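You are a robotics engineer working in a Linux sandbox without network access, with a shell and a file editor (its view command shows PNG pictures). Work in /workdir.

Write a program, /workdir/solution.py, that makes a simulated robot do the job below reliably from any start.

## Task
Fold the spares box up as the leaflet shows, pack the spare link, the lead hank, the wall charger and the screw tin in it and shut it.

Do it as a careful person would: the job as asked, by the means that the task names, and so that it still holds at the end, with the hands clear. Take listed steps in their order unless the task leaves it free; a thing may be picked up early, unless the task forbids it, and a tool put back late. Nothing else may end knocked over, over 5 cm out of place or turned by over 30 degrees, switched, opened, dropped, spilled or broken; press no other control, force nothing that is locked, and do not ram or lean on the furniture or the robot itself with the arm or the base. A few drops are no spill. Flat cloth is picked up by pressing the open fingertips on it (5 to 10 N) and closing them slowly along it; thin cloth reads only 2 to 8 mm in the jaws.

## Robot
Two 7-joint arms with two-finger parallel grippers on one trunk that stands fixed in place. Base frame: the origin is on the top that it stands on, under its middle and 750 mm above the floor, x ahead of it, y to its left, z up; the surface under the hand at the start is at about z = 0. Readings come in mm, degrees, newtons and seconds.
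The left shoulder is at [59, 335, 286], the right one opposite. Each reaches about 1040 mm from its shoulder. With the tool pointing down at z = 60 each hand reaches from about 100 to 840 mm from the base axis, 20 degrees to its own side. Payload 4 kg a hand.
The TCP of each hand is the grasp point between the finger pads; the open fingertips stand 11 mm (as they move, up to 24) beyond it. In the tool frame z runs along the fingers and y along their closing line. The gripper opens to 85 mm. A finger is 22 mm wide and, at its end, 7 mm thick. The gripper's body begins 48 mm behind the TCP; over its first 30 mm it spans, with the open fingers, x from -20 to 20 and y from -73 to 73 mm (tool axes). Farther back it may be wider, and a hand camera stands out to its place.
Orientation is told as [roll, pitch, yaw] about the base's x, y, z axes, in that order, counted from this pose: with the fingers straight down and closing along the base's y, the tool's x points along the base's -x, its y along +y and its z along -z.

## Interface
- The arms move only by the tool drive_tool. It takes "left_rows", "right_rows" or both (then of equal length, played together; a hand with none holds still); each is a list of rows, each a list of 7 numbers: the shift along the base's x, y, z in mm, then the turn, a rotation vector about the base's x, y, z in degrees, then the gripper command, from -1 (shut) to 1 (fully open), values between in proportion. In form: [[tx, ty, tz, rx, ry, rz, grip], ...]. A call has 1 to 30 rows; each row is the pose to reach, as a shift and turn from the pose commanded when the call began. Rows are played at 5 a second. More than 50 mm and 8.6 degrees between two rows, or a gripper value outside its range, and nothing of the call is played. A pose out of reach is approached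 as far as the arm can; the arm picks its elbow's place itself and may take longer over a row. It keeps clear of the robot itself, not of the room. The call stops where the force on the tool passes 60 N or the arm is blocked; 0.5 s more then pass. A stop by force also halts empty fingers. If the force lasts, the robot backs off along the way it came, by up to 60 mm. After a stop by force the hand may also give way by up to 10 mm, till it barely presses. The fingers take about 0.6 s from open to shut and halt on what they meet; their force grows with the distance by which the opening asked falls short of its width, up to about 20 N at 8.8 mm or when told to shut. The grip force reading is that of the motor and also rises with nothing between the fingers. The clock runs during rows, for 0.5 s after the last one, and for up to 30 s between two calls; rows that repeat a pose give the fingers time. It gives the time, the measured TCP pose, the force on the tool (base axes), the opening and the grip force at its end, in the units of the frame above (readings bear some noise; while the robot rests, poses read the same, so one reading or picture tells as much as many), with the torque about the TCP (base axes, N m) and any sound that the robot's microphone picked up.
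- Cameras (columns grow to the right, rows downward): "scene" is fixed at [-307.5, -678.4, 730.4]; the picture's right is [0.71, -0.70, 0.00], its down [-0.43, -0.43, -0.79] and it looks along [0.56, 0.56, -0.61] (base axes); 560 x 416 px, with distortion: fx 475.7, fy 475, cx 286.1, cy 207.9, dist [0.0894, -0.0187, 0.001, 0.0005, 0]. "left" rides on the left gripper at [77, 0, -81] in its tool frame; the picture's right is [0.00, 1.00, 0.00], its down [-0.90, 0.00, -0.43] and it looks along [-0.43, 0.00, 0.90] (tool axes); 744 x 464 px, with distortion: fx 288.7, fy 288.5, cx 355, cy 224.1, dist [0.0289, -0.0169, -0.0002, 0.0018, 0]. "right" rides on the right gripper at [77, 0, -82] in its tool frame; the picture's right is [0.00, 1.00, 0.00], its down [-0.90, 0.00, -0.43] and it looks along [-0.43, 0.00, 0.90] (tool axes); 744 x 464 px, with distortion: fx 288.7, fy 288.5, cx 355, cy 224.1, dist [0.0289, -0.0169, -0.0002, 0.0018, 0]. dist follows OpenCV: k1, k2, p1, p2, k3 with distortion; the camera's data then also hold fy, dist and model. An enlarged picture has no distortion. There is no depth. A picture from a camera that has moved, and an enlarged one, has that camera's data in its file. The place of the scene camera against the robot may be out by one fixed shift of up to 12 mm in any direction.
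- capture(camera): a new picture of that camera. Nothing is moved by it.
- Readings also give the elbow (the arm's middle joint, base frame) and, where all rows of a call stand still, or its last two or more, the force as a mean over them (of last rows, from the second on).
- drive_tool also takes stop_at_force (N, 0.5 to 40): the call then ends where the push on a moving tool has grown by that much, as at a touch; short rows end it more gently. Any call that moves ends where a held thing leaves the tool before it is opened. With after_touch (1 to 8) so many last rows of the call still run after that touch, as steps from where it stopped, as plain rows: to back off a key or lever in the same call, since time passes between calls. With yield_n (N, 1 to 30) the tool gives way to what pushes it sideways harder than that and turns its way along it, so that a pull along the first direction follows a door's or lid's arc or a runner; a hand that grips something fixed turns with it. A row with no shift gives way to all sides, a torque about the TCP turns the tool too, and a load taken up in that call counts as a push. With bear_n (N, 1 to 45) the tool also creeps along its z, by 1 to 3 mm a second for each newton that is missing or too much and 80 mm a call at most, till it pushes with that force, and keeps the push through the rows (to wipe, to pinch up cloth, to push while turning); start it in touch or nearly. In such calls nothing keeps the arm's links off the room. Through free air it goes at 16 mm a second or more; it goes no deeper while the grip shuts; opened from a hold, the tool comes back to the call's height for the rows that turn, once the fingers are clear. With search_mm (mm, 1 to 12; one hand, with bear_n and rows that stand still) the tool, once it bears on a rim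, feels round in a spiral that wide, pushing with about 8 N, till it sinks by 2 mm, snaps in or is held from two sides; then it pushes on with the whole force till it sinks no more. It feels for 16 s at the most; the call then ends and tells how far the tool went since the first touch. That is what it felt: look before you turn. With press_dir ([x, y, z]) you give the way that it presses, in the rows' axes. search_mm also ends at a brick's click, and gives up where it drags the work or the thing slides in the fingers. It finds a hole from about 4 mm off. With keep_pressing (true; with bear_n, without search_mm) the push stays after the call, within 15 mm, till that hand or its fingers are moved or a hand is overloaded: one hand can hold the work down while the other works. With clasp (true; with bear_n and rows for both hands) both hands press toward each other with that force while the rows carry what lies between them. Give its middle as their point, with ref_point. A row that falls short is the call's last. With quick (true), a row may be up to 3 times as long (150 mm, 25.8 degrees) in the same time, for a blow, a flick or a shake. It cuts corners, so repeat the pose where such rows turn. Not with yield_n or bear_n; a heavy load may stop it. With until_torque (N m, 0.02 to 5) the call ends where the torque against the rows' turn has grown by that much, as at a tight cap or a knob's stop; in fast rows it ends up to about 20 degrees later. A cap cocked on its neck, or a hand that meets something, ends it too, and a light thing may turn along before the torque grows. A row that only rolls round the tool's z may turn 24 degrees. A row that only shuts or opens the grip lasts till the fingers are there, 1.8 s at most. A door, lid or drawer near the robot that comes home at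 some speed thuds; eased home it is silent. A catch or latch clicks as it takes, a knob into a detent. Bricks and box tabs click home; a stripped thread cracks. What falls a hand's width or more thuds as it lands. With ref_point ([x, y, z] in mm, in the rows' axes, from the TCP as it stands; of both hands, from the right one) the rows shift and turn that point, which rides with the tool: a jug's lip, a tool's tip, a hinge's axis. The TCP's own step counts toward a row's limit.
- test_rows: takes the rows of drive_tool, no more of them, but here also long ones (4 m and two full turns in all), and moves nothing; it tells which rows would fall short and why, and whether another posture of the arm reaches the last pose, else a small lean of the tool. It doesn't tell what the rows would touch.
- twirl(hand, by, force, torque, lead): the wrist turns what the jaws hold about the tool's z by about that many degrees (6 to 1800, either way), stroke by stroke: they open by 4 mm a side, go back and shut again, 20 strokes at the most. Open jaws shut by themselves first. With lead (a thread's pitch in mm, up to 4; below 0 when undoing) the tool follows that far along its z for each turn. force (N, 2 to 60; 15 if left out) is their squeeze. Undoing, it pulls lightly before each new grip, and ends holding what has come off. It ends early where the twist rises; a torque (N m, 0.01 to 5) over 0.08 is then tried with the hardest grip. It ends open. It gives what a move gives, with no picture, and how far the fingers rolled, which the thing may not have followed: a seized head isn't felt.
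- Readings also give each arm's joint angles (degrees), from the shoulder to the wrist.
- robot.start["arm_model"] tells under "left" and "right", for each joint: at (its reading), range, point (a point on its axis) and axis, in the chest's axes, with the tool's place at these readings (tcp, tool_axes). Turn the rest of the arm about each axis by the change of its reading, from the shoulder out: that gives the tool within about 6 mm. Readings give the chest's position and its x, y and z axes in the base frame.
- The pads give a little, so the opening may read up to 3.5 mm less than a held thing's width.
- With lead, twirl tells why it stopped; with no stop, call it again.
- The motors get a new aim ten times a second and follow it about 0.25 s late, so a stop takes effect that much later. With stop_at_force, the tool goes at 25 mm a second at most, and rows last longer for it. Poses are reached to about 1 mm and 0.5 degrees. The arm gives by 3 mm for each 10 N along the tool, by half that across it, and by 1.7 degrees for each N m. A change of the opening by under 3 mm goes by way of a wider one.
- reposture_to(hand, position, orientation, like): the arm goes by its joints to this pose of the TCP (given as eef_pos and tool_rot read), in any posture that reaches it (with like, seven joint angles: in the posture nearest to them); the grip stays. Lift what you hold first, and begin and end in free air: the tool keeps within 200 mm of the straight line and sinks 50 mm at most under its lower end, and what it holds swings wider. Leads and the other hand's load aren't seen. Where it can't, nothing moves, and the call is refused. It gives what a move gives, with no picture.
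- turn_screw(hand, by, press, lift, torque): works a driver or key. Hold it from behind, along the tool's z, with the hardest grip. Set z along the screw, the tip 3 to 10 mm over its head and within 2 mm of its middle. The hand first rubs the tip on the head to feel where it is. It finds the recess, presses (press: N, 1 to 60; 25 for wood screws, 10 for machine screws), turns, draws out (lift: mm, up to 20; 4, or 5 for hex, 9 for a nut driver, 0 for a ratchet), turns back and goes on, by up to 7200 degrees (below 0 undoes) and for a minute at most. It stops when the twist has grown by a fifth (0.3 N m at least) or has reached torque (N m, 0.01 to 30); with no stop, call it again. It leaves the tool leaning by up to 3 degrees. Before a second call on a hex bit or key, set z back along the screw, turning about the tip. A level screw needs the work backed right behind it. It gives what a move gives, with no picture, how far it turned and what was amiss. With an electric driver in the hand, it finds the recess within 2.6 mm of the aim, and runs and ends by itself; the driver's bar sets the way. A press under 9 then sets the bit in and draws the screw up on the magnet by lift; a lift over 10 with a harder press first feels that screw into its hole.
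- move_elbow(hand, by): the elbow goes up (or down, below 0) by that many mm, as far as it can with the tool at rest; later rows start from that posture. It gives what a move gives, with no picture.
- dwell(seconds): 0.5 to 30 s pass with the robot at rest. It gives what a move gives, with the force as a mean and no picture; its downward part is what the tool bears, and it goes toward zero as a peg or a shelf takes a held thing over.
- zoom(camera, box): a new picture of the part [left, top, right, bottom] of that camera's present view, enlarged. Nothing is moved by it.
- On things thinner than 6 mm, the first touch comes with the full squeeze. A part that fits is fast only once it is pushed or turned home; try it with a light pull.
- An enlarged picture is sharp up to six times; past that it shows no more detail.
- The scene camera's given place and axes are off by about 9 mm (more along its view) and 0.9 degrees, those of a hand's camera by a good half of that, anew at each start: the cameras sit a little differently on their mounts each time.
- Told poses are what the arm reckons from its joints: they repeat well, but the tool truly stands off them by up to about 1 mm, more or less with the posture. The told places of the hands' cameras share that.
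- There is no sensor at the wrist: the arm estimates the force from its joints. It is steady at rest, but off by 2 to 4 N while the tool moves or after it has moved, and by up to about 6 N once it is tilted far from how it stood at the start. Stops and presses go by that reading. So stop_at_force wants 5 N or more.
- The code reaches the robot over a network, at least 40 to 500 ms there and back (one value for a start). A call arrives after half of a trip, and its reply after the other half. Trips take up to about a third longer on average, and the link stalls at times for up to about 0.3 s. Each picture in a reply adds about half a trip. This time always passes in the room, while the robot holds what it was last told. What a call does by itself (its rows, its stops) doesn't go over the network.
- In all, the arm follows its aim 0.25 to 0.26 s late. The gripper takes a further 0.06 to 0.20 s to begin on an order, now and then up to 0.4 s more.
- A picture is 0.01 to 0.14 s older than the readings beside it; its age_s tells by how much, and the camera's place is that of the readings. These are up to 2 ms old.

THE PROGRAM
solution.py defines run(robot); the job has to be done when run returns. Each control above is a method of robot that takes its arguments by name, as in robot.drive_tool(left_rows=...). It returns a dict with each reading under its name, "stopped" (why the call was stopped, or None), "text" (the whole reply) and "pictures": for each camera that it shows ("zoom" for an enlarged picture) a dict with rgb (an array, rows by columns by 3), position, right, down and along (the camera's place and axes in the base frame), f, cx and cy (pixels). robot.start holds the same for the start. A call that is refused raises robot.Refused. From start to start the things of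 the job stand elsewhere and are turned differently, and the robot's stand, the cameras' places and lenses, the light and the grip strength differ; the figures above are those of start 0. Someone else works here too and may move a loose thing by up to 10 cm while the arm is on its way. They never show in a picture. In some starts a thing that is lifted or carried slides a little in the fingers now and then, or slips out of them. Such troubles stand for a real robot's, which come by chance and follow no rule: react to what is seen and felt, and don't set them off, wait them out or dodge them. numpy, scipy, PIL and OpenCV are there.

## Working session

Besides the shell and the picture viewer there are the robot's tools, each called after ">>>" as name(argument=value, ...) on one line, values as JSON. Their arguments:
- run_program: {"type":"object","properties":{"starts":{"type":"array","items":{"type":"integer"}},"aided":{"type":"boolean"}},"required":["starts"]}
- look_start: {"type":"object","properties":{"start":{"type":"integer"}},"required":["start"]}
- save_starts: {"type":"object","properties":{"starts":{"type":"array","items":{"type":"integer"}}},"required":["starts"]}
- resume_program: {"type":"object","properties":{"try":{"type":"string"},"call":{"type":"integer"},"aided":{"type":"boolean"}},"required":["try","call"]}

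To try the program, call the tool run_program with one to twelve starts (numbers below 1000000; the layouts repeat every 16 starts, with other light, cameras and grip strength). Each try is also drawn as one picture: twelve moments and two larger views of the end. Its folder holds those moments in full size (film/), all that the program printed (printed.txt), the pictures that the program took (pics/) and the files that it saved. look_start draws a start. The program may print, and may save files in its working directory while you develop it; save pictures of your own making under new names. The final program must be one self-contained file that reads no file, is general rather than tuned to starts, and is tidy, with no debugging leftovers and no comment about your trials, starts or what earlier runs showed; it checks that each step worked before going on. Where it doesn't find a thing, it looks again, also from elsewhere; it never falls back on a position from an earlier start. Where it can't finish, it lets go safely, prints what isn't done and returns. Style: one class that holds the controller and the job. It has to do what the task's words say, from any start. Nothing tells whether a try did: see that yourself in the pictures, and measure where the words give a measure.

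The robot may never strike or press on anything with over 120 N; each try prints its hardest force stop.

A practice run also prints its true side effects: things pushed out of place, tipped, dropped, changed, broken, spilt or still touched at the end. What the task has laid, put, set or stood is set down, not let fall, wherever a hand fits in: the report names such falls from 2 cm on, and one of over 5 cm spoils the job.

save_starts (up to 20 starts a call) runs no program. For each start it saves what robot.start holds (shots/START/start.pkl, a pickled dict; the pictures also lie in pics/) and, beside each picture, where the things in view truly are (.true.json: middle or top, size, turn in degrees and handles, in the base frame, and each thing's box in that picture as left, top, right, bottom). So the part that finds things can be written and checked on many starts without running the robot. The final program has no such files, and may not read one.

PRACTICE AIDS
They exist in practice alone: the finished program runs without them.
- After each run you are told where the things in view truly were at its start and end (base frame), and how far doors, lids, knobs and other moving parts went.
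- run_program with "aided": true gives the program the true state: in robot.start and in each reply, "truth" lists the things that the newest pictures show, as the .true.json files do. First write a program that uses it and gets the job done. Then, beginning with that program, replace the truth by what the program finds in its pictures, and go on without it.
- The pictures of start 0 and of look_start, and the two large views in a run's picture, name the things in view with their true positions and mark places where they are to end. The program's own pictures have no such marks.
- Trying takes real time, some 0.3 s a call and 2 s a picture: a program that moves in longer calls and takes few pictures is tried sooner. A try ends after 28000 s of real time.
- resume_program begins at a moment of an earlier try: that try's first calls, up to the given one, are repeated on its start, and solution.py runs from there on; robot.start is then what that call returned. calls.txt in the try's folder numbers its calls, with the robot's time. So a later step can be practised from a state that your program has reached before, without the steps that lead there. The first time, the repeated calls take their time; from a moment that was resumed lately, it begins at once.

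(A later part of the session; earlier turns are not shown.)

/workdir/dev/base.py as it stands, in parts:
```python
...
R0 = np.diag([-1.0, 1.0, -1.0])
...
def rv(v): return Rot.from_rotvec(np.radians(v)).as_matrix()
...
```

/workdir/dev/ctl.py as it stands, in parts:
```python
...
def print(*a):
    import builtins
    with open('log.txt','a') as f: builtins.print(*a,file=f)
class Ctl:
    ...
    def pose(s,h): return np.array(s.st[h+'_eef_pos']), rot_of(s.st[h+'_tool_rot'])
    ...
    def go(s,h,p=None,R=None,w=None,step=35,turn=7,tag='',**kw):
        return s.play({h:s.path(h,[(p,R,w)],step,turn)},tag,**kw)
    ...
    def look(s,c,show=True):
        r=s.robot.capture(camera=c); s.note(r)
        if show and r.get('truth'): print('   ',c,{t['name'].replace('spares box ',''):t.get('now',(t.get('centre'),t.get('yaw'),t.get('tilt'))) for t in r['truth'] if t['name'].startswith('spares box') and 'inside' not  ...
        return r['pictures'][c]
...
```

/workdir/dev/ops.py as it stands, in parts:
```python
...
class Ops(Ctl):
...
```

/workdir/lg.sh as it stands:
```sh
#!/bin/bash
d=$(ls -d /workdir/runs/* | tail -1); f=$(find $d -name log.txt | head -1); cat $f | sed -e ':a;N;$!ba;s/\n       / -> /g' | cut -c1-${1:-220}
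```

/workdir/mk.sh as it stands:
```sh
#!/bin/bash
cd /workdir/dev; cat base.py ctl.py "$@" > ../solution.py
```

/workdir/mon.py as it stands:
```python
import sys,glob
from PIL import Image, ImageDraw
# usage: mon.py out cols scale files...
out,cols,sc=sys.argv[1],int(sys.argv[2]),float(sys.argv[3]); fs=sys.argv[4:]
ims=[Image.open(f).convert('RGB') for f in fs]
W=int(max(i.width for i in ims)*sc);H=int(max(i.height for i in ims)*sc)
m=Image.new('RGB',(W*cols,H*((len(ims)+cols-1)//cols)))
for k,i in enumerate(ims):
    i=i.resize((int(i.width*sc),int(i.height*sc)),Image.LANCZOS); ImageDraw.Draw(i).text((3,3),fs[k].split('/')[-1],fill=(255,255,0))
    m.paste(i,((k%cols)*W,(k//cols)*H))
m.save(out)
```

View /workdir/start0/pics/000_scene.png

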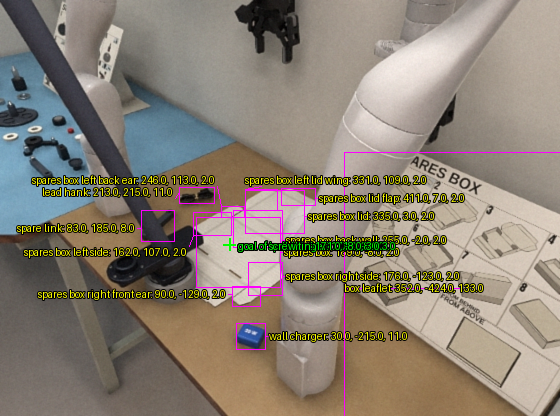

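```bash
cd /workdir; ls pics runs runs/*/ | head -120; python3 - <<'E'
import json
t=json.load(open('shots/0/pics/000_left.true.json')) if True else 0
print(json.dumps(t)[:6000])
E
```

```text
pics:

runs:
002_start2
003_start8
004_start8
005_start9
006_start9
007_start9
008_start9
009_start9
010_start9
011_start9
012_start2
013_start9

runs/002_start2/:
pics

runs/003_start8/:
calls.txt
film
film.png
pics
printed.txt
solution.py

runs/004_start8/:
calls.txt
film
film.png
pics
printed.txt
solution.py

runs/005_start9/:
calls.txt
film
film.png
pics
printed.txt
solution.py

runs/006_start9/:
calls.txt
film
film.png
pics
printed.txt
solution.py

runs/007_start9/:
calls.txt
film
film.png
pics
printed.txt
solution.py

runs/008_start9/:
calls.txt
film
film.png
pics
printed.txt
solution.py

runs/009_start9/:
calls.txt
film
film.png
pics
printed.txt
solution.py

runs/010_start9/:
calls.txt
film
film.png
pics
printed.txt
solution.py

runs/011_start9/:
calls.txt
film
film.png
log.txt
pics
printed.txt
solution.py

runs/012_start2/:
calls.txt
film
film.png
log.txt
pics
printed.txt
solution.py

runs/013_start9/:
calls.txt
film
film.png
log.txt
pics
printed.txt
solution.py
{"time_s": 0.0, "things": [{"name": "spares box", "centre": [169.0, -8.0, 2.0], "size": [193.0, 133.0, 3.0], "yaw": -86.0, "tilt": 0, "foot_top_z": [0.0, 3.0], "box": [122, -31, 208, -22]}, {"name": "spare link", "centre": [83.0, 185.0, 8.0], "size": [109.0, 19.0, 16.0], "yaw": 21.0, "tilt": 0, "foot_top_z": [0.0, 17.0]}, {"name": "spares box inside", "top": [171.0, -8.0, 3.0], "size": [166.0, 96.0], "yaw": -86.0}, {"name": "lead hank", "centre": [213.0, 215.0, 11.0], "size": [92.0, 33.0, 22.0], "yaw": -23.0, "tilt": 0, "foot_top_z": [0.0, 22.0], "box": [378, -32, 405, -8]}, {"name": "wall charger", "centre": [30.0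, -215.0, 11.0], "size": [44.0, 34.0, 22.0], "yaw": -66.0, "tilt": 0, "foot_top_z": [0.0, 22.0]}, {"name": "box leaflet", "centre": [352.0, -424.0, 133.0], "size": [420.0, 193.0, 265.0], "yaw": -91.0, "tilt": 0, "foot_top_z": [0.0, 265.0], "box": [-45, -6, 96, 162]}, {"name": "spares box right lid wing", "centre": [344.0, -103.0, 2.0], "handles": [[353.0, -110.0, 2.0]], "moves": "turns", "axis": [-1.0, -0.06, 0.0], "pivot": [341.0, -89.0, 2.0], "now": 0.0, "shut_open": [90.0, 0.0], "box": [128, 22, 172, 119]}, {"name": "spares box left lid wing", "centre": [331.0, 109.0, 2.0], "handles": [[338.0, 117.0, 2.0]], "moves": "turns", "axis": [1.0, 0.06, 0.0], "pivot": [329.0, 94.0, 2.0], "now": 0.0, "shut_open": [90.0, 0.0], "box": [293, 11, 327, 110]}, {"name": "spares box right back ear", "centre": [261.0, -118.0, 2.0], "handles": [[277.0, -113.0, 2.0]], "moves": "turns", "axis": [0.06, -1.0, 0.0], "pivot": [239.0, -120.0, 2.0], "now": 0.0, "shut_open": [90.0, 0.0], "box": [92, -27, 137, 23]}, {"name": "spares box lid flap", "centre": [411.0, 7.0, 2.0], "handles": [[418.0, 8.0, 2.0]], "moves": "turns", "axis": [0.06, -1.0, 0.0], "pivot": [396.0, 7.0, 2.0], "now": 0.0, "shut_open": [90.0, 0.0], "box": [177, 115, 303, 146]}, {"name": "spares box lid", "centre": [335.0, 3.0, 2.0], "moves": "turns", "axis": [0.06, -1.0, 0.0], "pivot": [273.0, -1.0, 2.0], "now": -0.0, "shut_open": [90.0, 0.0], "box": [139, 5, 308, 125]}, {"name": "spares box left back ear", "centre": [246.0, 113.0, 2.0], "handles": [[263.0, 106.0, 2.0]], "moves": "turns", "axis": [0.06, -1.0, 0.0], "pivot": [225.0, 112.0, 2.0], "now": 0.0, "shut_open": [90.0, 0.0], "box": [294, -32, 325, 9]}, {"name": "spares box right side", "centre": [176.0, -123.0, 2.0], "moves": "turns", "axis": [-1.0, -0.06, 0.0], "pivot": [175.0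, -104.0, 2.0], "now": 0.0, "shut_open": [90.0, 0.0], "box": [90, -30, 123, -21]}, {"name": "spares box back wall", "centre": [255.0, -2.0, 2.0], "moves": "turns", "axis": [0.06, -1.0, 0.0], "pivot": [235.0, -4.0, 2.0], "now": -0.0, "shut_open": [90.0, 0.0], "box": [124, -32, 296, 18]}, {"name": "spares box left side", "centre": [162.0, 107.0, 2.0], "moves": "turns", "axis": [1.0, 0.06, 0.0], "pivot": [163.0, 88.0, 2.0], "now": 0.0, "shut_open": [90.0, 0.0]}, {"name": "spares box right front ear", "centre": [90.0, -129.0, 2.0], "handles": [[72.0, -126.0, 2.0]], "moves": "turns", "axis": [-0.06, 1.0, 0.0], "pivot": [113.0, -128.0, 2.0], "now": 0.0, "shut_open": [90.0, 0.0]}]}
```

```bash
cd /workdir; ls runs/003_start8/pics runs/004_start8/pics runs/013_start9/pics runs/013_start9/film; ./lg.sh 230; cat runs/013_start9/printed.txt | head -50; ls /tmp/*.png 2>/dev/null
```

```text
runs/003_start8/pics:
000_left.json
000_left.png
000_right.json
000_right.png
000_scene.json
000_scene.png
001_scene.json
001_scene.png
002_zoom.json
002_zoom.png
003_zoom.json
003_zoom.png
004_zoom.json
004_zoom.png
005_zoom.json
005_zoom.png
007_right.json
007_right.png
008_left.json
008_left.png
009_zoom.json
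009_zoom.png
010_zoom.json
010_zoom.png

runs/004_start8/pics:
000_left.json
000_left.png
000_right.json
000_right.png
000_scene.json
000_scene.png
002_right.json
002_right.png
003_zoom.json
003_zoom.png
004_zoom.json
004_zoom.png
005_zoom.json
005_zoom.png
006_zoom.json
006_zoom.png
007_zoom.json
007_zoom.png
008_zoom.json
008_zoom.png
009_zoom.json
009_zoom.png
010_zoom.json
010_zoom.png
011_zoom.json
011_zoom.png
012_zoom.json
012_zoom.png
013_zoom.json
013_zoom.png
014_zoom.json
014_zoom.png
018_left.json
018_left.png
019_zoom.json
019_zoom.png
020_zoom.json
020_zoom.png
021_zoom.json
021_zoom.png
022_zoom.json
022_zoom.png
023_zoom.json
023_zoom.png
024_zoom.json
024_zoom.png

runs/013_start9/film:
00_0s.png
01_6s.png
02_13s.png
03_25s.png
04_31s.png
05_38s.png
06_44s.png
07_52s.png
08_58s.png
09_71s.png
10_76s.png
11_80s.png

runs/013_start9/pics:
000_left.json
000_left.png
000_right.json
000_right.png
000_scene.json
000_scene.png
003_left.json
003_left.png
   1.1  | r p[ 412.6 -201.5  373.5] e[-0.4 -0.2  0.9] F[ 0.4 -1.  -0.7] w85.1 g0.1 
   3.3  | l p[259.4  -0.1 330. ] e[-0.6 -0.1  0. ] F[ 0.7  1.1 -0.7] w85.1 g0.0 
   5.8  | l p[259.5 130.1 199.7] e[-0.5  0.1 -0.3] F[-0.2  0.   0.1] w85.1 g0.1 
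frame [199.8 -16.    0. ] -6.06 7
  10.1 hold | r p[ 18.9 -55.2  26.8] e[-1.1 -0.2  8.7] F[-2.2 -4.2 25.1] w0.0 g30.5 
  12.6 down | l p[ 29.9 100.9  14.9] e[-0.1 -0.7  0.2] F[-1.1 -1.2  3.2] w80.3 g0.0 
  14.6 press | l p[29.8 94.4 14. ] e[-0.2  5.8 -0.7] F[ 0.9 10.5  2.2] w81.6 g5.8 
  16.7 lift | l p[29.5 84.4 39.2] e[-0.5  4.9 -0.4] F[ 0.5 10.6  0.9] w81.6 g5.1  -> {'left side': 41.6}
  18.8 back | l p[29.6 99.1 15.9] e[-0.4  0.4 -0.6] F[-0.2  0.2  1. ] w80.3 g0.0  -> {'left side': 16.7}
  21.5 up | l p[29.9 72.6 41.4] e[-0.1  9.2 -1.8] F[ 3.2 16.8 -1.5] w79.5 g0.0  -> {'left side': 68.0}
  23.5 over | l p[28.9 60.3 37.3] e[-1.1 23.4  1.2] F[ 1.9 37.2 13.2] w79.5 g0.0  -> {'left side': 72.3}
  25.2 off | l p[30.2 79.  60.1] e[ 0.2 -0.3 -0.4] F[-0.4  0.7 -1.7] w80.3 g0.0  -> {'spares box': ([199.0, -23.0, 1.0], -96.0, 0), 'left side': 37.0}
  27.5 ear down | l p[ 91.3 131.7  37.9] e[-0.1  1.3 -0.2] F[1.6 3.5 3.1] w0.0 g28.6 
  29.7 ear | l p[83.4 78.2 41.2] e[2.7 3.5 3.1] F[4.8 5.7 9.9] w0.0 g28.0  -> {'left side': 135.9, 'right back ear': 1.0, 'right front ear': 0.9}
  30.6 ear75 | l p[77.5 77.4 41.4] e[5.2 6.2 3.3] F[ 9.9 10.9  9.6] w0.0 g28.1  -> {'left back ear': -1.2, 'left side': 137.0, 'right back ear': 1.0, 'right front ear': 0.9}
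  31.5 ear90 | l p[69.2 76.5 41.9] e[6.  6.5 3.8] F[ 9.7 12.  10.7] w0.0 g28.4  -> {'left back ear': -2.7, 'left side': 137.8, 'right back ear': 1.0, 'right front ear': 0.9}
  32.4 ear105 | l p[59.4 76.1 41.6] e[5.3 4.9 3.5] F[8.1 8.7 9.5] w0.0 g28.5  -> {'left back ear': -6.0, 'left side': 138.8, 'right back ear': 1.0, 'right front ear': 0.9}
  33.4 ear118 | l p[50.1 76.5 40.3] e[3.3 2.4 2.2] F[6.3 4.1 7.9] w0.0 g28.5  -> {'left back ear': -10.7, 'left side': 139.6, 'right back ear': 1.0, 'right front ear': 0.9, 'left front ear': -11.2}
  34.9 ear off | l p[91.7 85.4 38.5] e[-0.2  0.5  0.4] F[-3.2  1.6  1.4] w0.0 g28.7  -> {'spares box': ([204.0, -21.0, 1.0], -99.0, 0), 'left back ear': 0.9, 'left side': 126.1, 'right back ear': 1.0, 'front wall': 0.7, 'right fro
  38.2 ear down | l p[-89.3 129.7  37.4] e[-0.3 -0.7  0.1] F[-0.9  0.4  1.2] w0.0 g28.2 
  40.3 ear | l p[-78.2  74.5  37. ] e[ 0.  -0.1 -0.3] F[-1.8  0.1  1.4] w0.0 g28.1  -> {'left front ear': 68.6, 'left side': 88.7, 'right back ear': 1.0, 'right front ear': 0.9}
  41.2 ear75 | l p[-69.9  70.9  37.3] e[-0.1 -0.3 -0. ] F[-2.   0.1  1.4] w0.0 g28.2  -> {'left front ear': 85.2, 'left side': 88.5, 'right back ear': 1.0, 'right front ear': 0.9}
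  42.2 ear90 | l p[-60.5  69.4  37.5] e[ 0.2 -0.6  0.2] F[-1.9  0.7  1.4] w0.0 g28.0  -> {'left front ear': 105.4, 'left side': 87.7, 'right back ear': 1.0, 'right front ear': 0.9, 'left back ear': 1.2}
  43.1 ear105 | l p[-51.8  71.3  37.6] e[-0.2  0.1  0.3] F[-2.3 -0.1  1.3] w0.0 g28.4  -> {'left front ear': 124.4, 'left side': 83.6, 'right back ear': 1.0, 'right front ear': 0.9, 'left back ear': 1.2}
  44.0 ear118 | l p[-44.9  73.8  38. ] e[-0.7 -0.3  0.7] F[-1.3 -1.   1.8] w0.0 g28.7  -> {'left front ear': 135.9, 'left side': 76.6, 'right back ear': 1.0, 'right front ear': 0.9, 'left back ear': 1.2}
  45.6 ear off | l p[-89.6  85.   36.9] e[-0.2  0.1 -0.4] F[ 0.3 -1.3  0. ] w0.0 g27.7  -> {'spares box': ([204.0, -21.0, 1.0], -99.0, 0), 'left front ear': 68.9, 'front wall': 0.7, 'right back ear': 1.0, 'left side': 77.0, 'right
  46.9  | r p[ 19.6 -55.   97.8] e[-0.4  0.  -0.3] F[-0.2 -0.1 -1.5] w0.0 g21.2 
  48.0  | r p[  29.6 -120.3  110.3] e[-0.4 -0.3  0.3] F[-0.9  0.2 -1. ] w0.0 g20.9 
  51.6 hold | l p[ 9.7 43.8 25.9] e[-0.3 -1.2  7.8] F[-4.3  2.7 22.9] w0.0 g30.0 
  53.8 down | r p[  44.5 -103.    15.8] e[-0.5 -1.4  1.1] F[ 0.8 -1.2  6.4] w80.3 g2.0 
  55.7 press | r p[ 45.2 -98.4  13.9] e[ 0.2 -9.8 -0.8] F[  1.8 -16.1   1.3] w81.9 g8.5 
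  57.9 lift | r p[ 45.7 -87.5  39.5] e[ 0.7 -8.  -0.1] F[  3.2 -12.8   6.5] w81.9 g8.4  -> {'left side': 77.0, 'right side': 42.8}
  60.1 back | r p[ 44.1 -99.   16.6] e[-0.9 -0.4  0.1] F[-0.1  0.2 -0.7] w80.0 g0.0  -> {'right side': 15.6, 'left side': 77.0}
  62.6 up | r p[ 45.5 -65.9  43.7] e[ 0.5 -2.4  0.5] F[ 1.1 -4.4  1.7] w80.3 g2.2  -> {'left side': 77.0, 'right side': 84.0}
  64.5 over | r p[ 46.1 -40.5  36.4] e[ 1.1 -3.6  0.3] F[ 1.2 -5.5  2.6] w80.8 g3.7  -> {'left side': 77.0, 'right back ear': -1.3, 'right side': 135.1, 'left front ear': 68.8, 'left back ear': 1.2, 'right front ear': -1.4}
  66.2 off | r p[ 44.6 -80.1  60.5] e[-0.4 -0.7  0. ] F[-0.2  0.5 -0.3] w80.0 g0.1  -> {'spares box': ([205.0, -18.0, 2.0], -99.0, 0), 'left side': 77.0, 'right back ear': -1.3, 'right side': 68.6, 'left front ear': 68.8, 'left ba
  68.4 ear down | r p[  91.6 -131.3   38.7] e[ 0.1 -0.9  0.6] F[-0.3 -0.7  0.2] w0.0 g32.0 
  70.5 ear | r p[ 80.7 -74.6  38.4] e[0.  0.1 0.3] F[ 0.2 -1.   0. ] w0.0 g31.9  -> {'right back ear': 83.7, 'left side': 77.0, 'left front ear': 68.8, 'right side': 83.5, 'left back ear': 1.2}
  71.5 ear75 | r p[ 72.3 -71.7  38.4] e[ 0.  -0.5  0.3] F[ 1.6 -1.3  0.6] w0.0 g32.2  -> {'right back ear': 98.6, 'left side': 77.0, 'right side': 78.3, 'left front ear': 68.8, 'left back ear': 1.2}
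  72.4 ear90 | r p[ 63.1 -70.4  38.6] e[-0.1 -0.4  0.5] F[ 0.5  0.6 -0.3] w0.0 g32.1  -> {'right back ear': 115.5, 'left side': 77.0, 'right side': 73.4, 'left front ear': 68.8, 'left back ear': 1.2}
  73.3 ear105 | r p[ 53.7 -71.3  38.7] e[-0.4 -0.1  0.6] F[1.1 0.3 0. ] w0.0 g31.9  -> {'right back ear': 130.7, 'left side': 77.0, 'right side': 70.3, 'left front ear': 68.8, 'left back ear': 1.2}
  74.2 ear118 | r p[ 46.7 -73.6  38.9] e[-0.   0.5  0.8] F[ 0.9  0.3 -0.9] w0.0 g32.1  -> {'right back ear': 141.3, 'left side': 77.0, 'right side': 67.8, 'left front ear': 68.8, 'left back ear': 1.2, 'right front ear': -1.3}
  75.8 ear off | r p[ 91.3 -85.   38.1] e[-0.6 -0.  -0. ] F[2.  0.2 0.8] w0.0 g32.2  -> {'spares box': ([205.0, -18.0, 2.0], -99.0, 0), 'right back ear': 71.2, 'left side': 77.0, 'left front ear': 68.8, 'right side': 62.6, 'left b
  79.7 ear down | r p[ 97.7 -82.6  44.4] e[186.2  47.8   7.5] F[-0.1  0.7  3.4] w0.0 g32.6 stopped in row 1 (right hand): the arm was blocked (upper arm on something outside); the commanded pose is now the measured one
Traceback (most recent call last):
  File "solution.py", line 161, in run
    c.ear('right',1); c.ear('right',-1,lean=18)
                      ~~~~~^^^^^^^^^^^^^^^^^^^^
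  File "solution.py", line 146, in ear
    s.play({h:[L(ph,35) for ph in range(-30,61,15)]},'ear'); s.show('side','ear')
    ~~~~~~^^^^^^^^^^^^^^^^^^^^^^^^^^^^^^^^^^^^^^^^^^^^^^^^^
  File "solution.py", line 61, in play
    r=s.robot.drive_tool(**{h+'_rows':s.rows(h,p[i:i+20]) for h,p in paths.items()},**kw); s.st=r
Refused: row 1 steps farther than a row can; nothing moved
/tmp/a.png
/tmp/b.png
/tmp/m0.png
/tmp/m1.png
```

View /workdir/runs/013_start9/film.png

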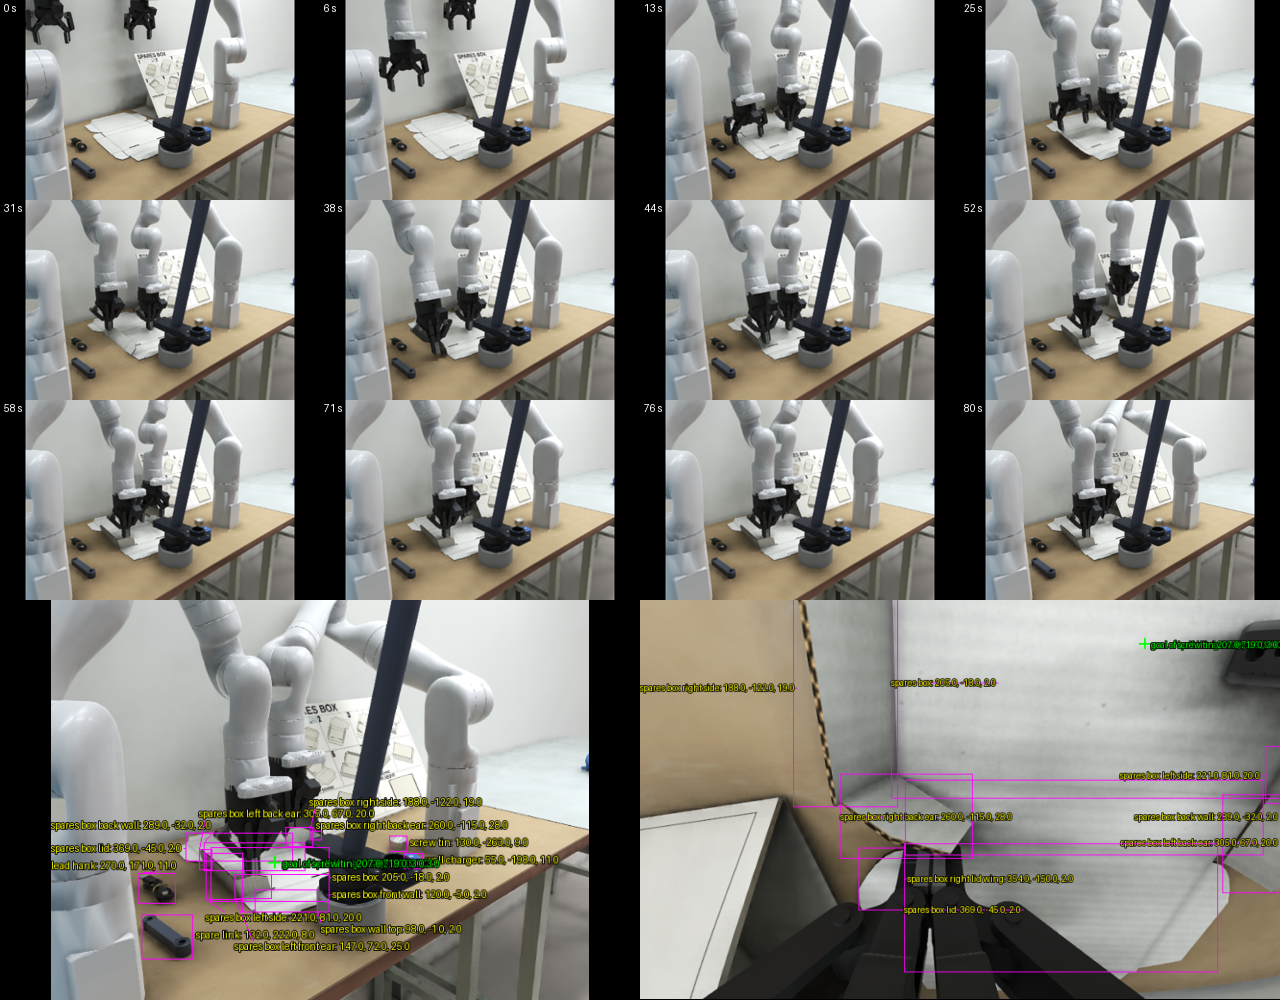

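```bash
cd /workdir; python3 mon.py /tmp/m0.png 2 1.0 runs/003_start8/pics/002_zoom.png runs/003_start8/pics/003_zoom.png runs/003_start8/pics/004_zoom.png runs/003_start8/pics/005_zoom.png; python3 mon.py /tmp/m1.png 2 1.0 runs/004_start8/pics/002_right.png runs/004_start8/pics/018_left.png runs/013_start9/pics/003_left.png runs/003_start8/pics/007_right.png; python3 - <<'E'
import pickle
s=pickle.load(open('shots/0/start.pkl','rb'))
print(s.keys())
print(s['arm_model'])
print(s['text'])
E
```

```text
dict_keys(['stopped', 'text', 'time', 'left_eef_pos', 'left_tool_rot', 'left_wrist_force', 'left_wrist_torque', 'left_gripper_width', 'left_grip_force', 'left_joint angles', 'left_elbow', 'right_eef_pos', 'right_tool_rot', 'right_wrist_force', 'right_wrist_torque', 'right_gripper_width', 'right_grip_force', 'right_joint angles', 'right_elbow', 'chest position', 'chest axes', 'pictures', 'arm_model'])
{'left': {'at': [-7.73, 18.79, -45.57, 83.3, 13.42, 83.35, 142.09], 'range': [[-175.0, 175.0], [-126.0, 126.0], [-175.0, 175.0], [2.0, 145.0], [-175.0, 175.0], [-117.0, 117.0], [-175.0, 175.0]], 'point': [[60.0, 330.0, -128.3], [59.3, 335.3, 0.0], [125.6, 350.8, 199.2], [189.1, 354.9, 399.8], [349.0, 222.9, 377.6], [432.0, 158.2, 365.6], [432.3, 157.9, 198.2]], 'axis': [[0.0, 0.0, -1.0], [-0.1345, 0.9909, 0.0], [0.3192, 0.0433, 0.9467], [0.5757, 0.7846, -0.2301], [0.7849, -0.6092, -0.1135], [0.6132, 0.7899, 0.0005], [0.0021, -0.0011, -1.0]], 'slides': [False, False, False, False, False, False, False], 'tcp': [432.6, 157.8, 56.1], 'tool_axes': [[-1.0, -0.0015, -0.0021], [-0.0015, 1.0, -0.0011], [0.0021, -0.0011, -1.0]]}, 'right': {'at': [-49.33, 20.38, -83.25, 98.76, 20.62, 79.41, 142.57], 'range': [[-175.0, 175.0], [-126.0, 126.0], [-175.0, 175.0], [2.0, 145.0], [-175.0, 175.0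], [-117.0, 117.0], [-175.0, 175.0]], 'point': [[60.0, -330.0, -128.3], [55.9, -333.5, 0.0], [98.8, -393.2, 197.2], [143.3, -443.8, 396.7], [302.7, -314.3, 360.7], [385.3, -250.9, 341.3], [385.4, -250.8, 173.8]], 'axis': [[0.0, 0.0, 1.0], [0.7585, 0.6517, 0.0], [-0.2269, 0.2641, -0.9374], [-0.5175, 0.7827, 0.3458], [-0.7808, -0.5973, 0.1832], [-0.6076, 0.7942, -0.0004], [-0.0008, 0.0, 1.0]], 'slides': [False, False, False, False, False, False, False], 'tcp': [385.5, -250.8, 31.8], 'tool_axes': [[-1.0, 0.0001, -0.0008], [0.0001, 1.0, 0.0], [0.0008, 0.0, -1.0]]}}
time: 0.0
left_eef_pos: [432.5, 157.7, 341.8]
left_tool_rot: [-0.1, -0.1, 0.1]
left_wrist_force: [0.0, 0.0, 0.0]
left_wrist_torque: [0.0, 0.0, 0.0]
left_gripper_width: 85.2
left_grip_force: 0.0
left_joint angles: [-7.7, 18.8, -45.6, 83.3, 13.4, 83.3, 142.1]
left_elbow: [189.0, 355.0, 686.0]
right_eef_pos: [385.5, -250.8, 317.3]
right_tool_rot: [0.0, 0.0, 0.0]
right_wrist_force: [0.0, 0.0, 0.0]
right_wrist_torque: [0.0, 0.0, 0.0]
right_gripper_width: 85.2
right_grip_force: 0.1
right_joint angles: [-49.3, 20.4, -83.3, 98.8, 20.6, 79.4, 142.6]
right_elbow: [142.9, -444.0, 682.0]
chest position: [-0.0, -0.1, 285.8]
chest axes: [[1.0, 0.0, 0.0], [0.0, 1.0, 0.0], [0.0, 0.0, 1.0]]
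```

View /tmp/m0.png

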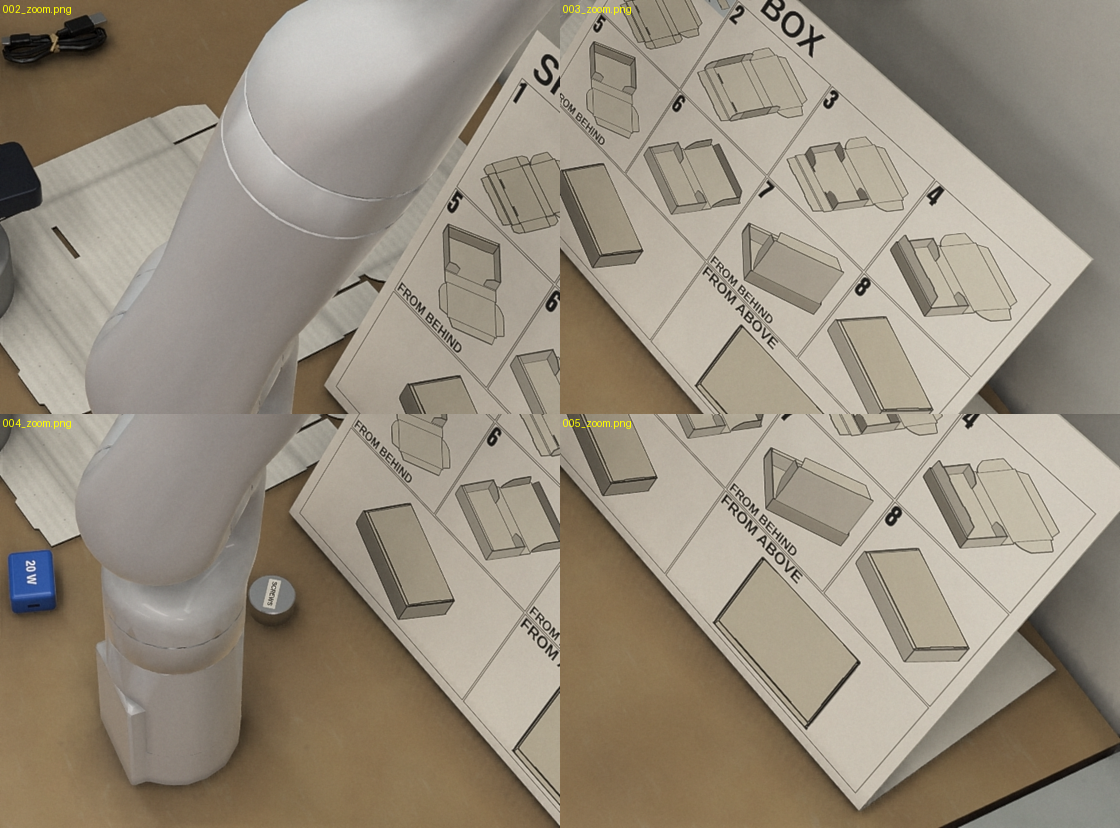

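View /tmp/m1.png

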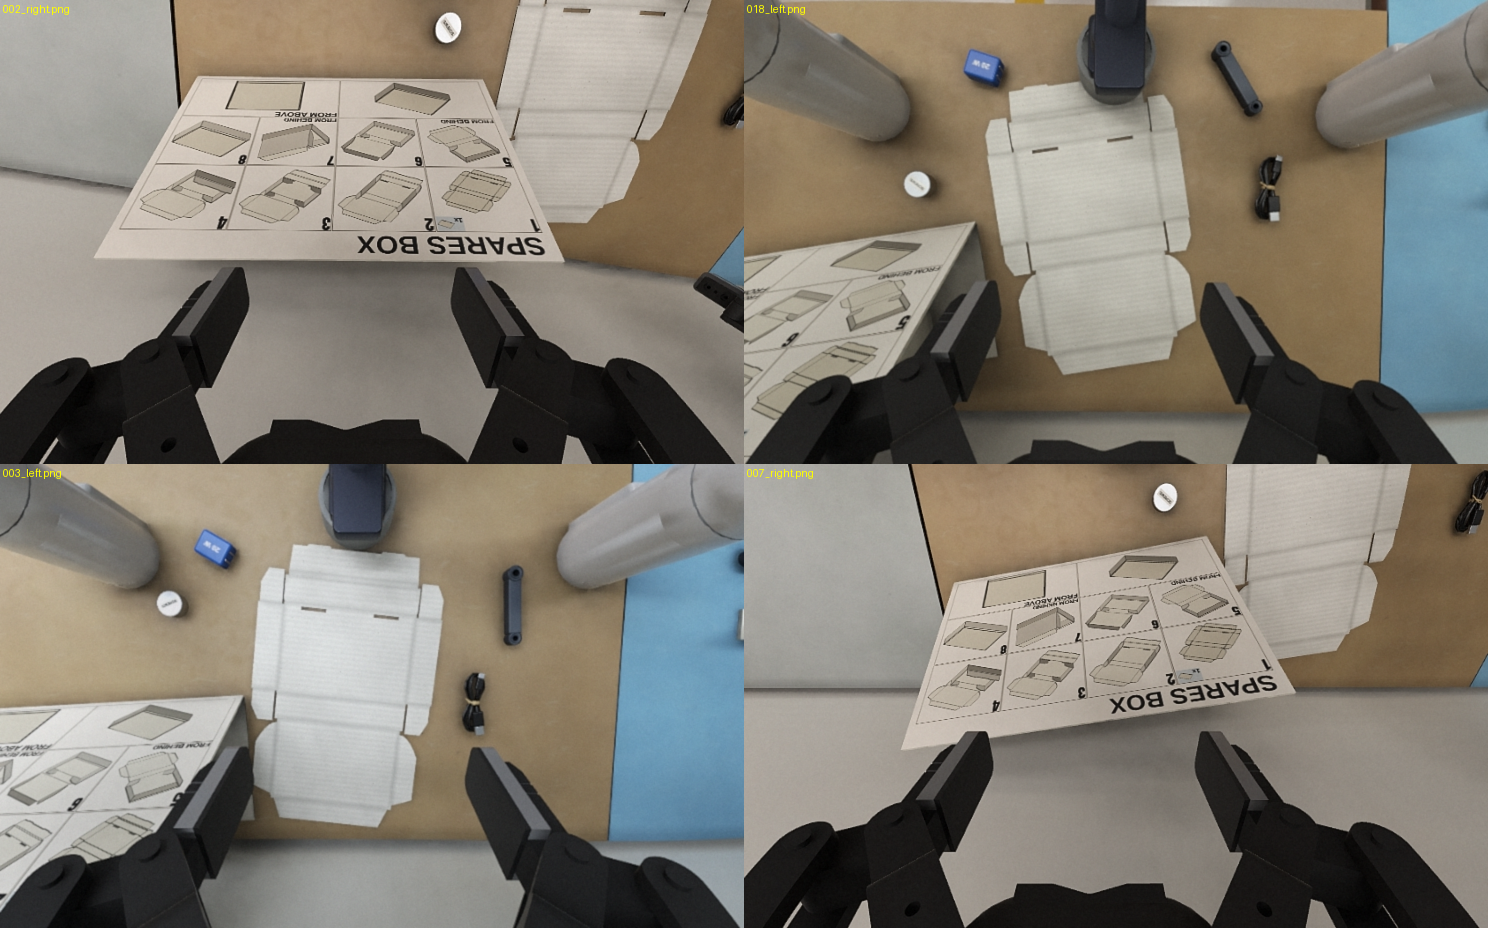

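```bash
cd /workdir; cat > /tmp/lay.py <<'E'
import json,glob,numpy as np,cv2
tp=json.load(open('dev/true_pose.json'))
half=[(-149,70),(-146,90),(-104.5,97),(-112,99),(-112,122),(-92.5,132.5),(89.5,134),(109,123.5),(109,100),(111,92),(144,120),(209,120),(220,92),(227.5,87),(257,80)]
out=np.array(half+[(u,-v) for u,v in half[::-1]])
ims=[]
for k in range(16):
    T={}
    for f in glob.glob(f'shots/{k}/pics/*.true.json'):
        for t in json.load(open(f))['things']: T[t['name']]=t
    im=np.full((480,420,3),255,np.uint8)
    px=lambda P:np.round(np.stack([(300-np.asarray(P)[...,1])*0.6+30,(520-np.asarray(P)[...,0])*0.6],-1)).astype(np.int32)
    x,y,a=tp[str(k)]; c,s=np.cos(np.radians(a)),np.sin(np.radians(a))
    cv2.polylines(im,[px(out@np.array([[c,s],[-s,c]])+[x,y])],True,(0,0,0))
    for n,t in T.items():
        if n.startswith('spares box') or 'size' not in t: continue
        c,s=np.cos(np.radians(t['yaw'])),np.sin(np.radians(t['yaw']))
        q=np.array([[1,1],[1,-1],[-1,-1],[-1,1]])*np.array(t['size'][:2])/2
        P=q@np.array([[c,s],[-s,c]])+t['centre'][:2]
        cv2.polylines(im,[px(P)],True,(0,0,200) if 'leaf' in n else (200,0,0))
        if 'leaf' in n: print(k,np.round([x,y,a]),np.round(P).tolist())
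    for q in ((0,0),(60,330),(60,-330)): cv2.circle(im,tuple(int(v) for v in px(q)),27,(0,120,0))
    for yy in (-200,-100,0,100,200): cv2.line(im,tuple(int(v) for v in px((490,yy))),tuple(int(v) for v in px((-100,yy))),(220,220,220))
    for xx in (0,100,200,300,400,490): cv2.line(im,tuple(int(v) for v in px((xx,340))),tuple(int(v) for v in px((xx,-340))),(220,220,220))
    cv2.putText(im,str(k),(5,20),0,0.7,(0,0,0),2)
    ims.append(im[:400])
cv2.imwrite('/tmp/a.png',np.vstack([np.hstack(ims[i:i+4]) for i in range(0,16,4)]))
E
python3 /tmp/lay.py
```

```text
0 [169.  -8.   4.] [[445.0, -636.0], [252.0, -632.0], [259.0, -212.0], [452.0, -216.0]]
1 [195.  44.  -0.] [[429.0, -518.0], [236.0, -512.0], [251.0, -92.0], [444.0, -98.0]]
4 [197.  -7. -12.] [[482.0, -604.0], [291.0, -630.0], [232.0, -214.0], [423.0, -188.0]]
5 [164. -36.   4.] [[462.0, -581.0], [269.0, -587.0], [254.0, -167.0], [447.0, -161.0]]
6 [188. -25.  11.] [[420.0, -621.0], [227.0, -617.0], [234.0, -197.0], [427.0, -201.0]]
7 [188.   3.  10.] [[454.0, -618.0], [262.0, -618.0], [262.0, -198.0], [454.0, -198.0]]
8 [165. -33.   9.] [[478.0, -572.0], [287.0, -606.0], [214.0, -192.0], [405.0, -158.0]]
9 [200. -16.  -6.] [[475.0, -577.0], [283.0, -587.0], [261.0, -167.0], [453.0, -157.0]]
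11 [146.  15.   7.] [[444.0, -616.0], [252.0, -606.0], [274.0, -186.0], [466.0, -196.0]]
12 [139. -44.  -1.] [[450.0, -609.0], [257.0, -613.0], [250.0, -193.0], [443.0, -189.0]]
13 [190. -43.  20.] [[407.0, -629.0], [214.0, -623.0], [229.0, -203.0], [422.0, -209.0]]
15 [132. -29.  -4.] [[461.0, -613.0], [268.0, -609.0], [275.0, -189.0], [468.0, -193.0]]
```

View /tmp/a.png

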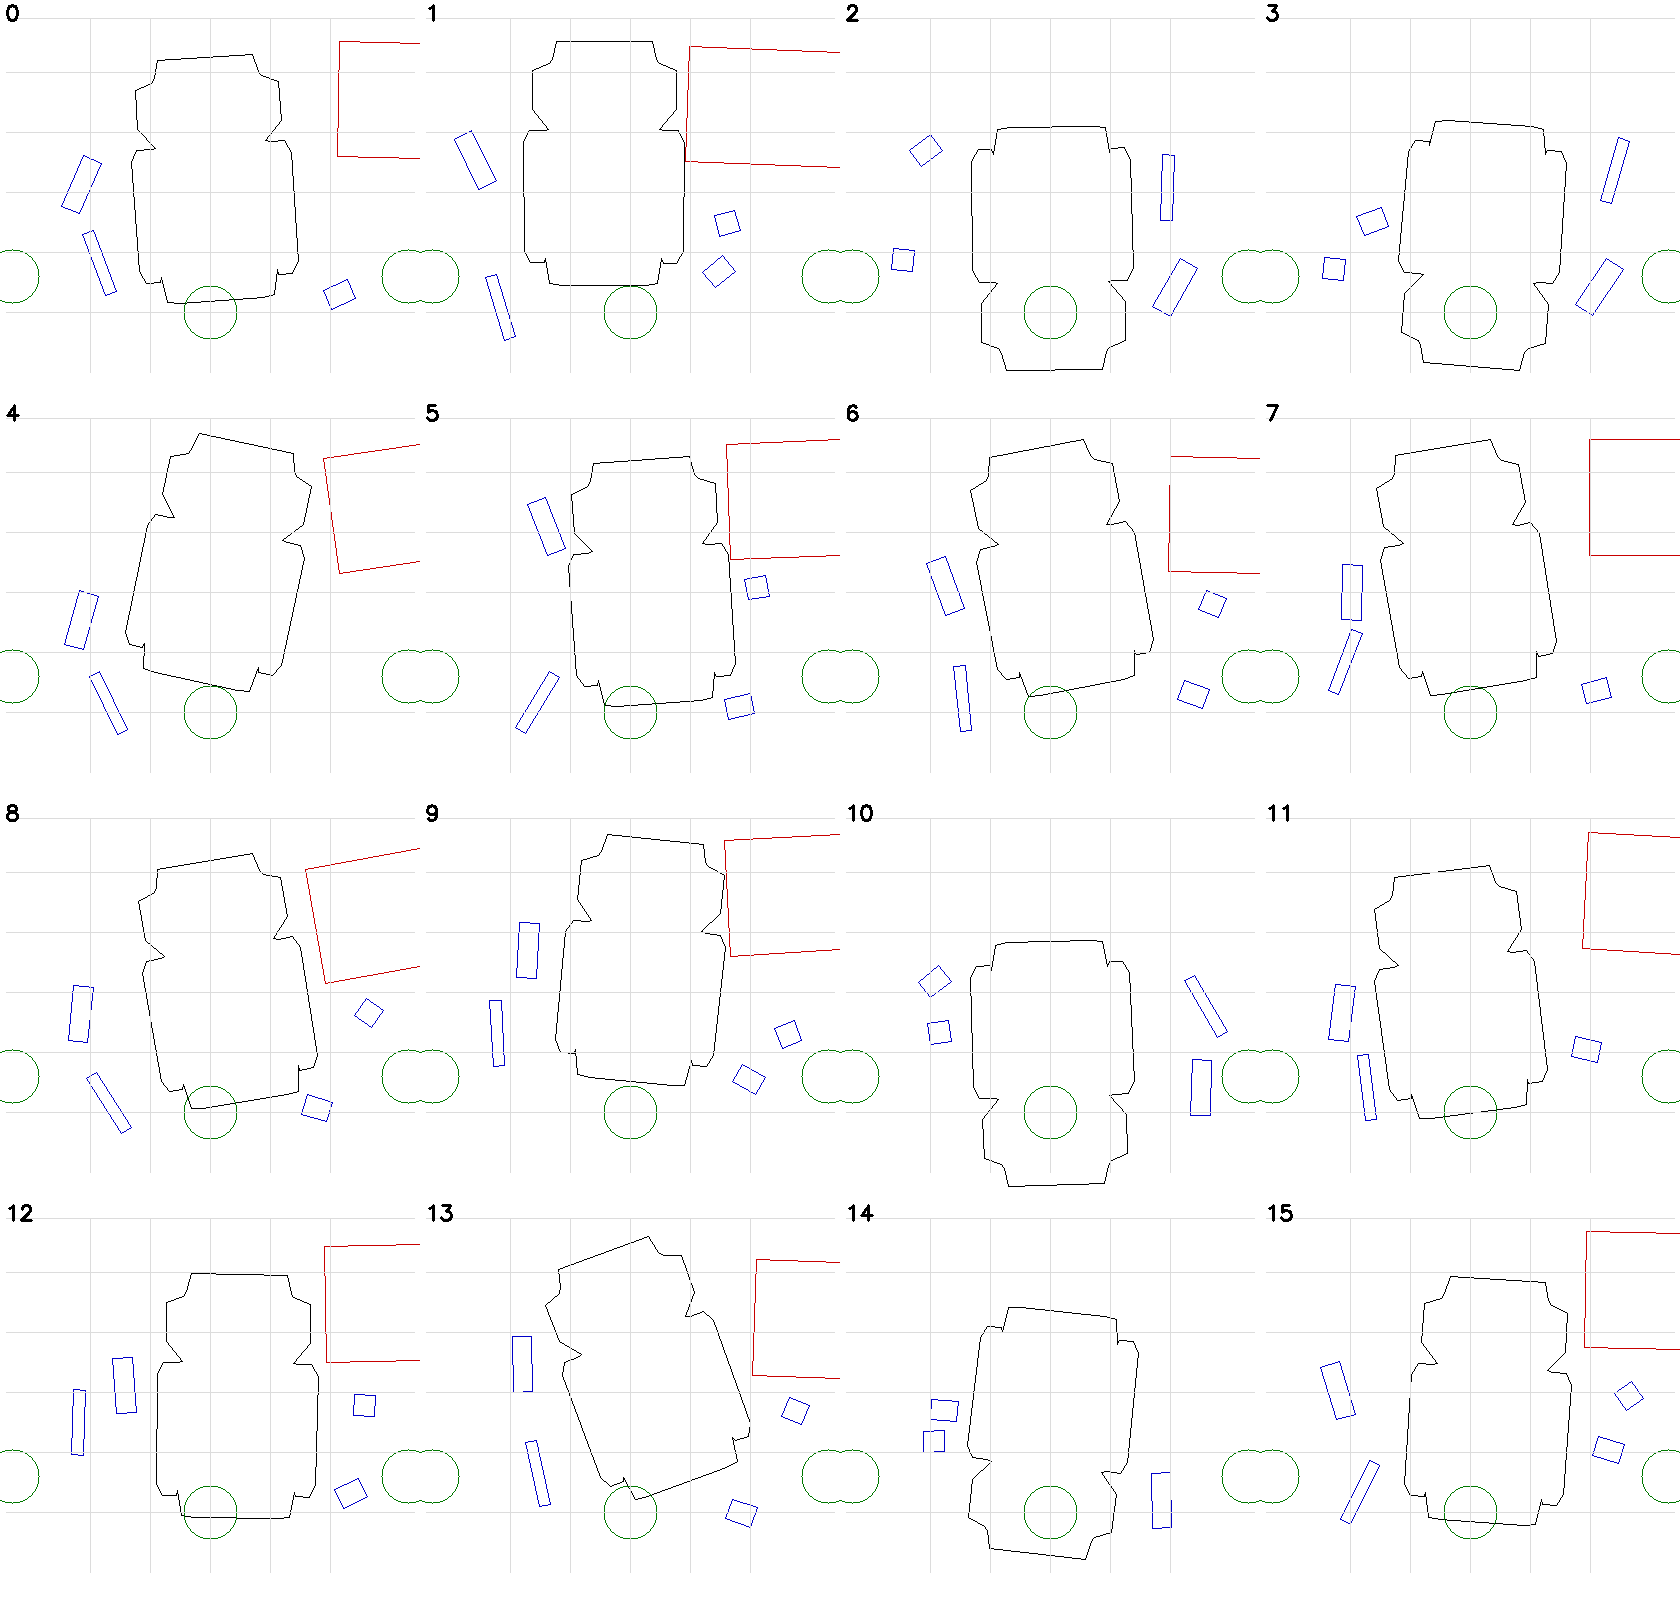

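```bash
cd /workdir; cat runs/012_start2/log.txt | cut -c1-260 | head -60; sed -n '/^def run/,$p' runs/012_start2/solution.py; ls dev; cat runs/013_start9/calls.txt | head -12 | cut -c1-300
```

```text
frame [160.9  -2.7   0. ] -179.41 4
   1.3  | r p[-331.   226.7  345.3] e[0.3 0.2 0.5] F[-0.8 -0.4 -0.7] w85.2 g0.1 
   4.9  | l p[-39.4   0.1  20.1] e[ 0.5 -0.3  0.1] F[ 1.6  1.1 -0.5] w85.2 g0.1 
   6.2  | l p[-40.    0.4  13.6] e[-0.   0.   2.6] F[ 1.6 -0.5  7.7] w85.5 g0.9 
   7.5  | l p[-53.6   1.4  13.4] e[1.4 0.8 2.4] F[5.6 2.  4.9] w85.5 g0.7 
frame [170.2  -3.8   0. ] -179.32 5
   8.8  | l p[-59.1  -0.1  13.5] e[1.6 0.3 2.5] F[6.2 2.  8.4] w85.5 g0.4 
frame [180.2  -3.8   0. ] -179.32 5
  10.0  | l p[-63.7   0.2  13.4] e[2.  0.5 2.4] F[4.8 2.3 8.1] w85.5 g0.8 
frame [189.4  -4.4   0. ] -179.26 5
  11.3  | l p[-69.7  -0.5  13.6] e[1.8 0.3 2.6] F[6.4 0.4 9. ] w85.5 g0.6 
frame [198.6  -4.4   0. ] -179.26 5
  12.6  | l p[-63.7  -0.5  13.8] e[-1.4  0.4  2.8] F[2.  0.3 8.3] w85.5 g0.0 
frame [199.4  -4.8   0. ] -179.12 5
  13.9  | l p[-62.6  -0.7  13.8] e[-1.1  0.4  2.8] F[ 0.6 -0.7  6.9] w85.5 g0.7 
frame [199.2  -4.8   0. ] -178.92 5
  15.1  | l p[-62.9  -0.6  13.8] e[-1.2  0.4  2.8] F[-1.4 -0.3  7.3] w85.5 g0.4 
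frame [199.2  -5.    0. ] -178.91 5
  16.4  | l p[-61.6  -1.5  99.6] e[ 0.  -0.4 -0.4] F[1.7 1.  0.1] w85.2 g0.1 
{'spares box': ([199.0, -5.0, 2.0], 91.0, 0)}
def run(robot):
    c=Ctl(robot); c.look('scene',0); c.true_frame()
    R=R0; w=85
    c.go('right',c.pose('right')[0]+[0,0,60])
    o=c.O+[40,0,0]
    c.play({'left':c.path('left',[(o+[0,0,150],R,w),(o+[0,0,20],R,w)])})
    c.go('left',o+[0,0,14-3],step=3)
    for k in range(1,5):
        c.go('left',o+[15*k,0,14-3],step=5); c.true_frame()
    for k in range(1,4):
        c.go('left',None,rv([0,0,5*k])@R0,turn=2); c.true_frame()
    c.go('left',o+[60,0,100])
    print(c.angles())
base.py
ctl.py
e1.py
e2.py
e3.py
e4.py
ops.py
true_local.json
true_pose.json
1 1.1 s drive_tool
2 3.3 s drive_tool
3 3.5 s capture
4 5.8 s drive_tool
5 10.1 s drive_tool
6 12.6 s drive_tool
7 14.6 s drive_tool
8 16.7 s drive_tool
9 18.8 s drive_tool
10 21.5 s drive_tool
11 23.5 s drive_tool
12 25.2 s drive_tool
```

```bash
cd /workdir; cat > dev/e5.py <<'E'
def run(robot):
    c=Ops(robot)
    c.go('right',c.pose('right')[0]+[0,0,40])
    c.go('left',[300,170,260],R0,0)
    # right hand looks along +y
    Rr=rv([62,0,0])@rv([0,0,90])@R0
    c.go('right',[300,-110,330],R0); 
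    c.go('right',[300,-40,250],Rr)
    c.look('right',0)
    c.go('left',None,rv([0,0,90])@R0); c.look('right',0)
    c.go('left',None,None,85); c.go('left'); c.look('right',0)
    c.go('left',None,R0); c.look('right',0)
    c.go('right',[300,-200,300],R0); c.go('left',[330,230,250],R0)
    for h,o in (('right',1),('left',-1)):
      for x,y in ((10,218),(60,195),(85,248),(137,220),(10,160),(150,260),(250,220)):
        for yaw in (0,90,180,-90):
            R=rv([0,0,yaw])@R0
            rows=c.rows(h,[(np.array([220,0,200.]),R,85),(np.array([x,o*y,150.]),R,85),(np.array([x,o*y,20.]),R,85)])
            r=robot.test_rows(**{h+'_rows':rows})
            print(h,x,o*y,yaw,r['text'][:400].replace('\n',' | '))
      if h=='right': c.go('right',[330,-230,250],R0)
E
./mk.sh ops.py e5.py
```

```text
(no output)
```

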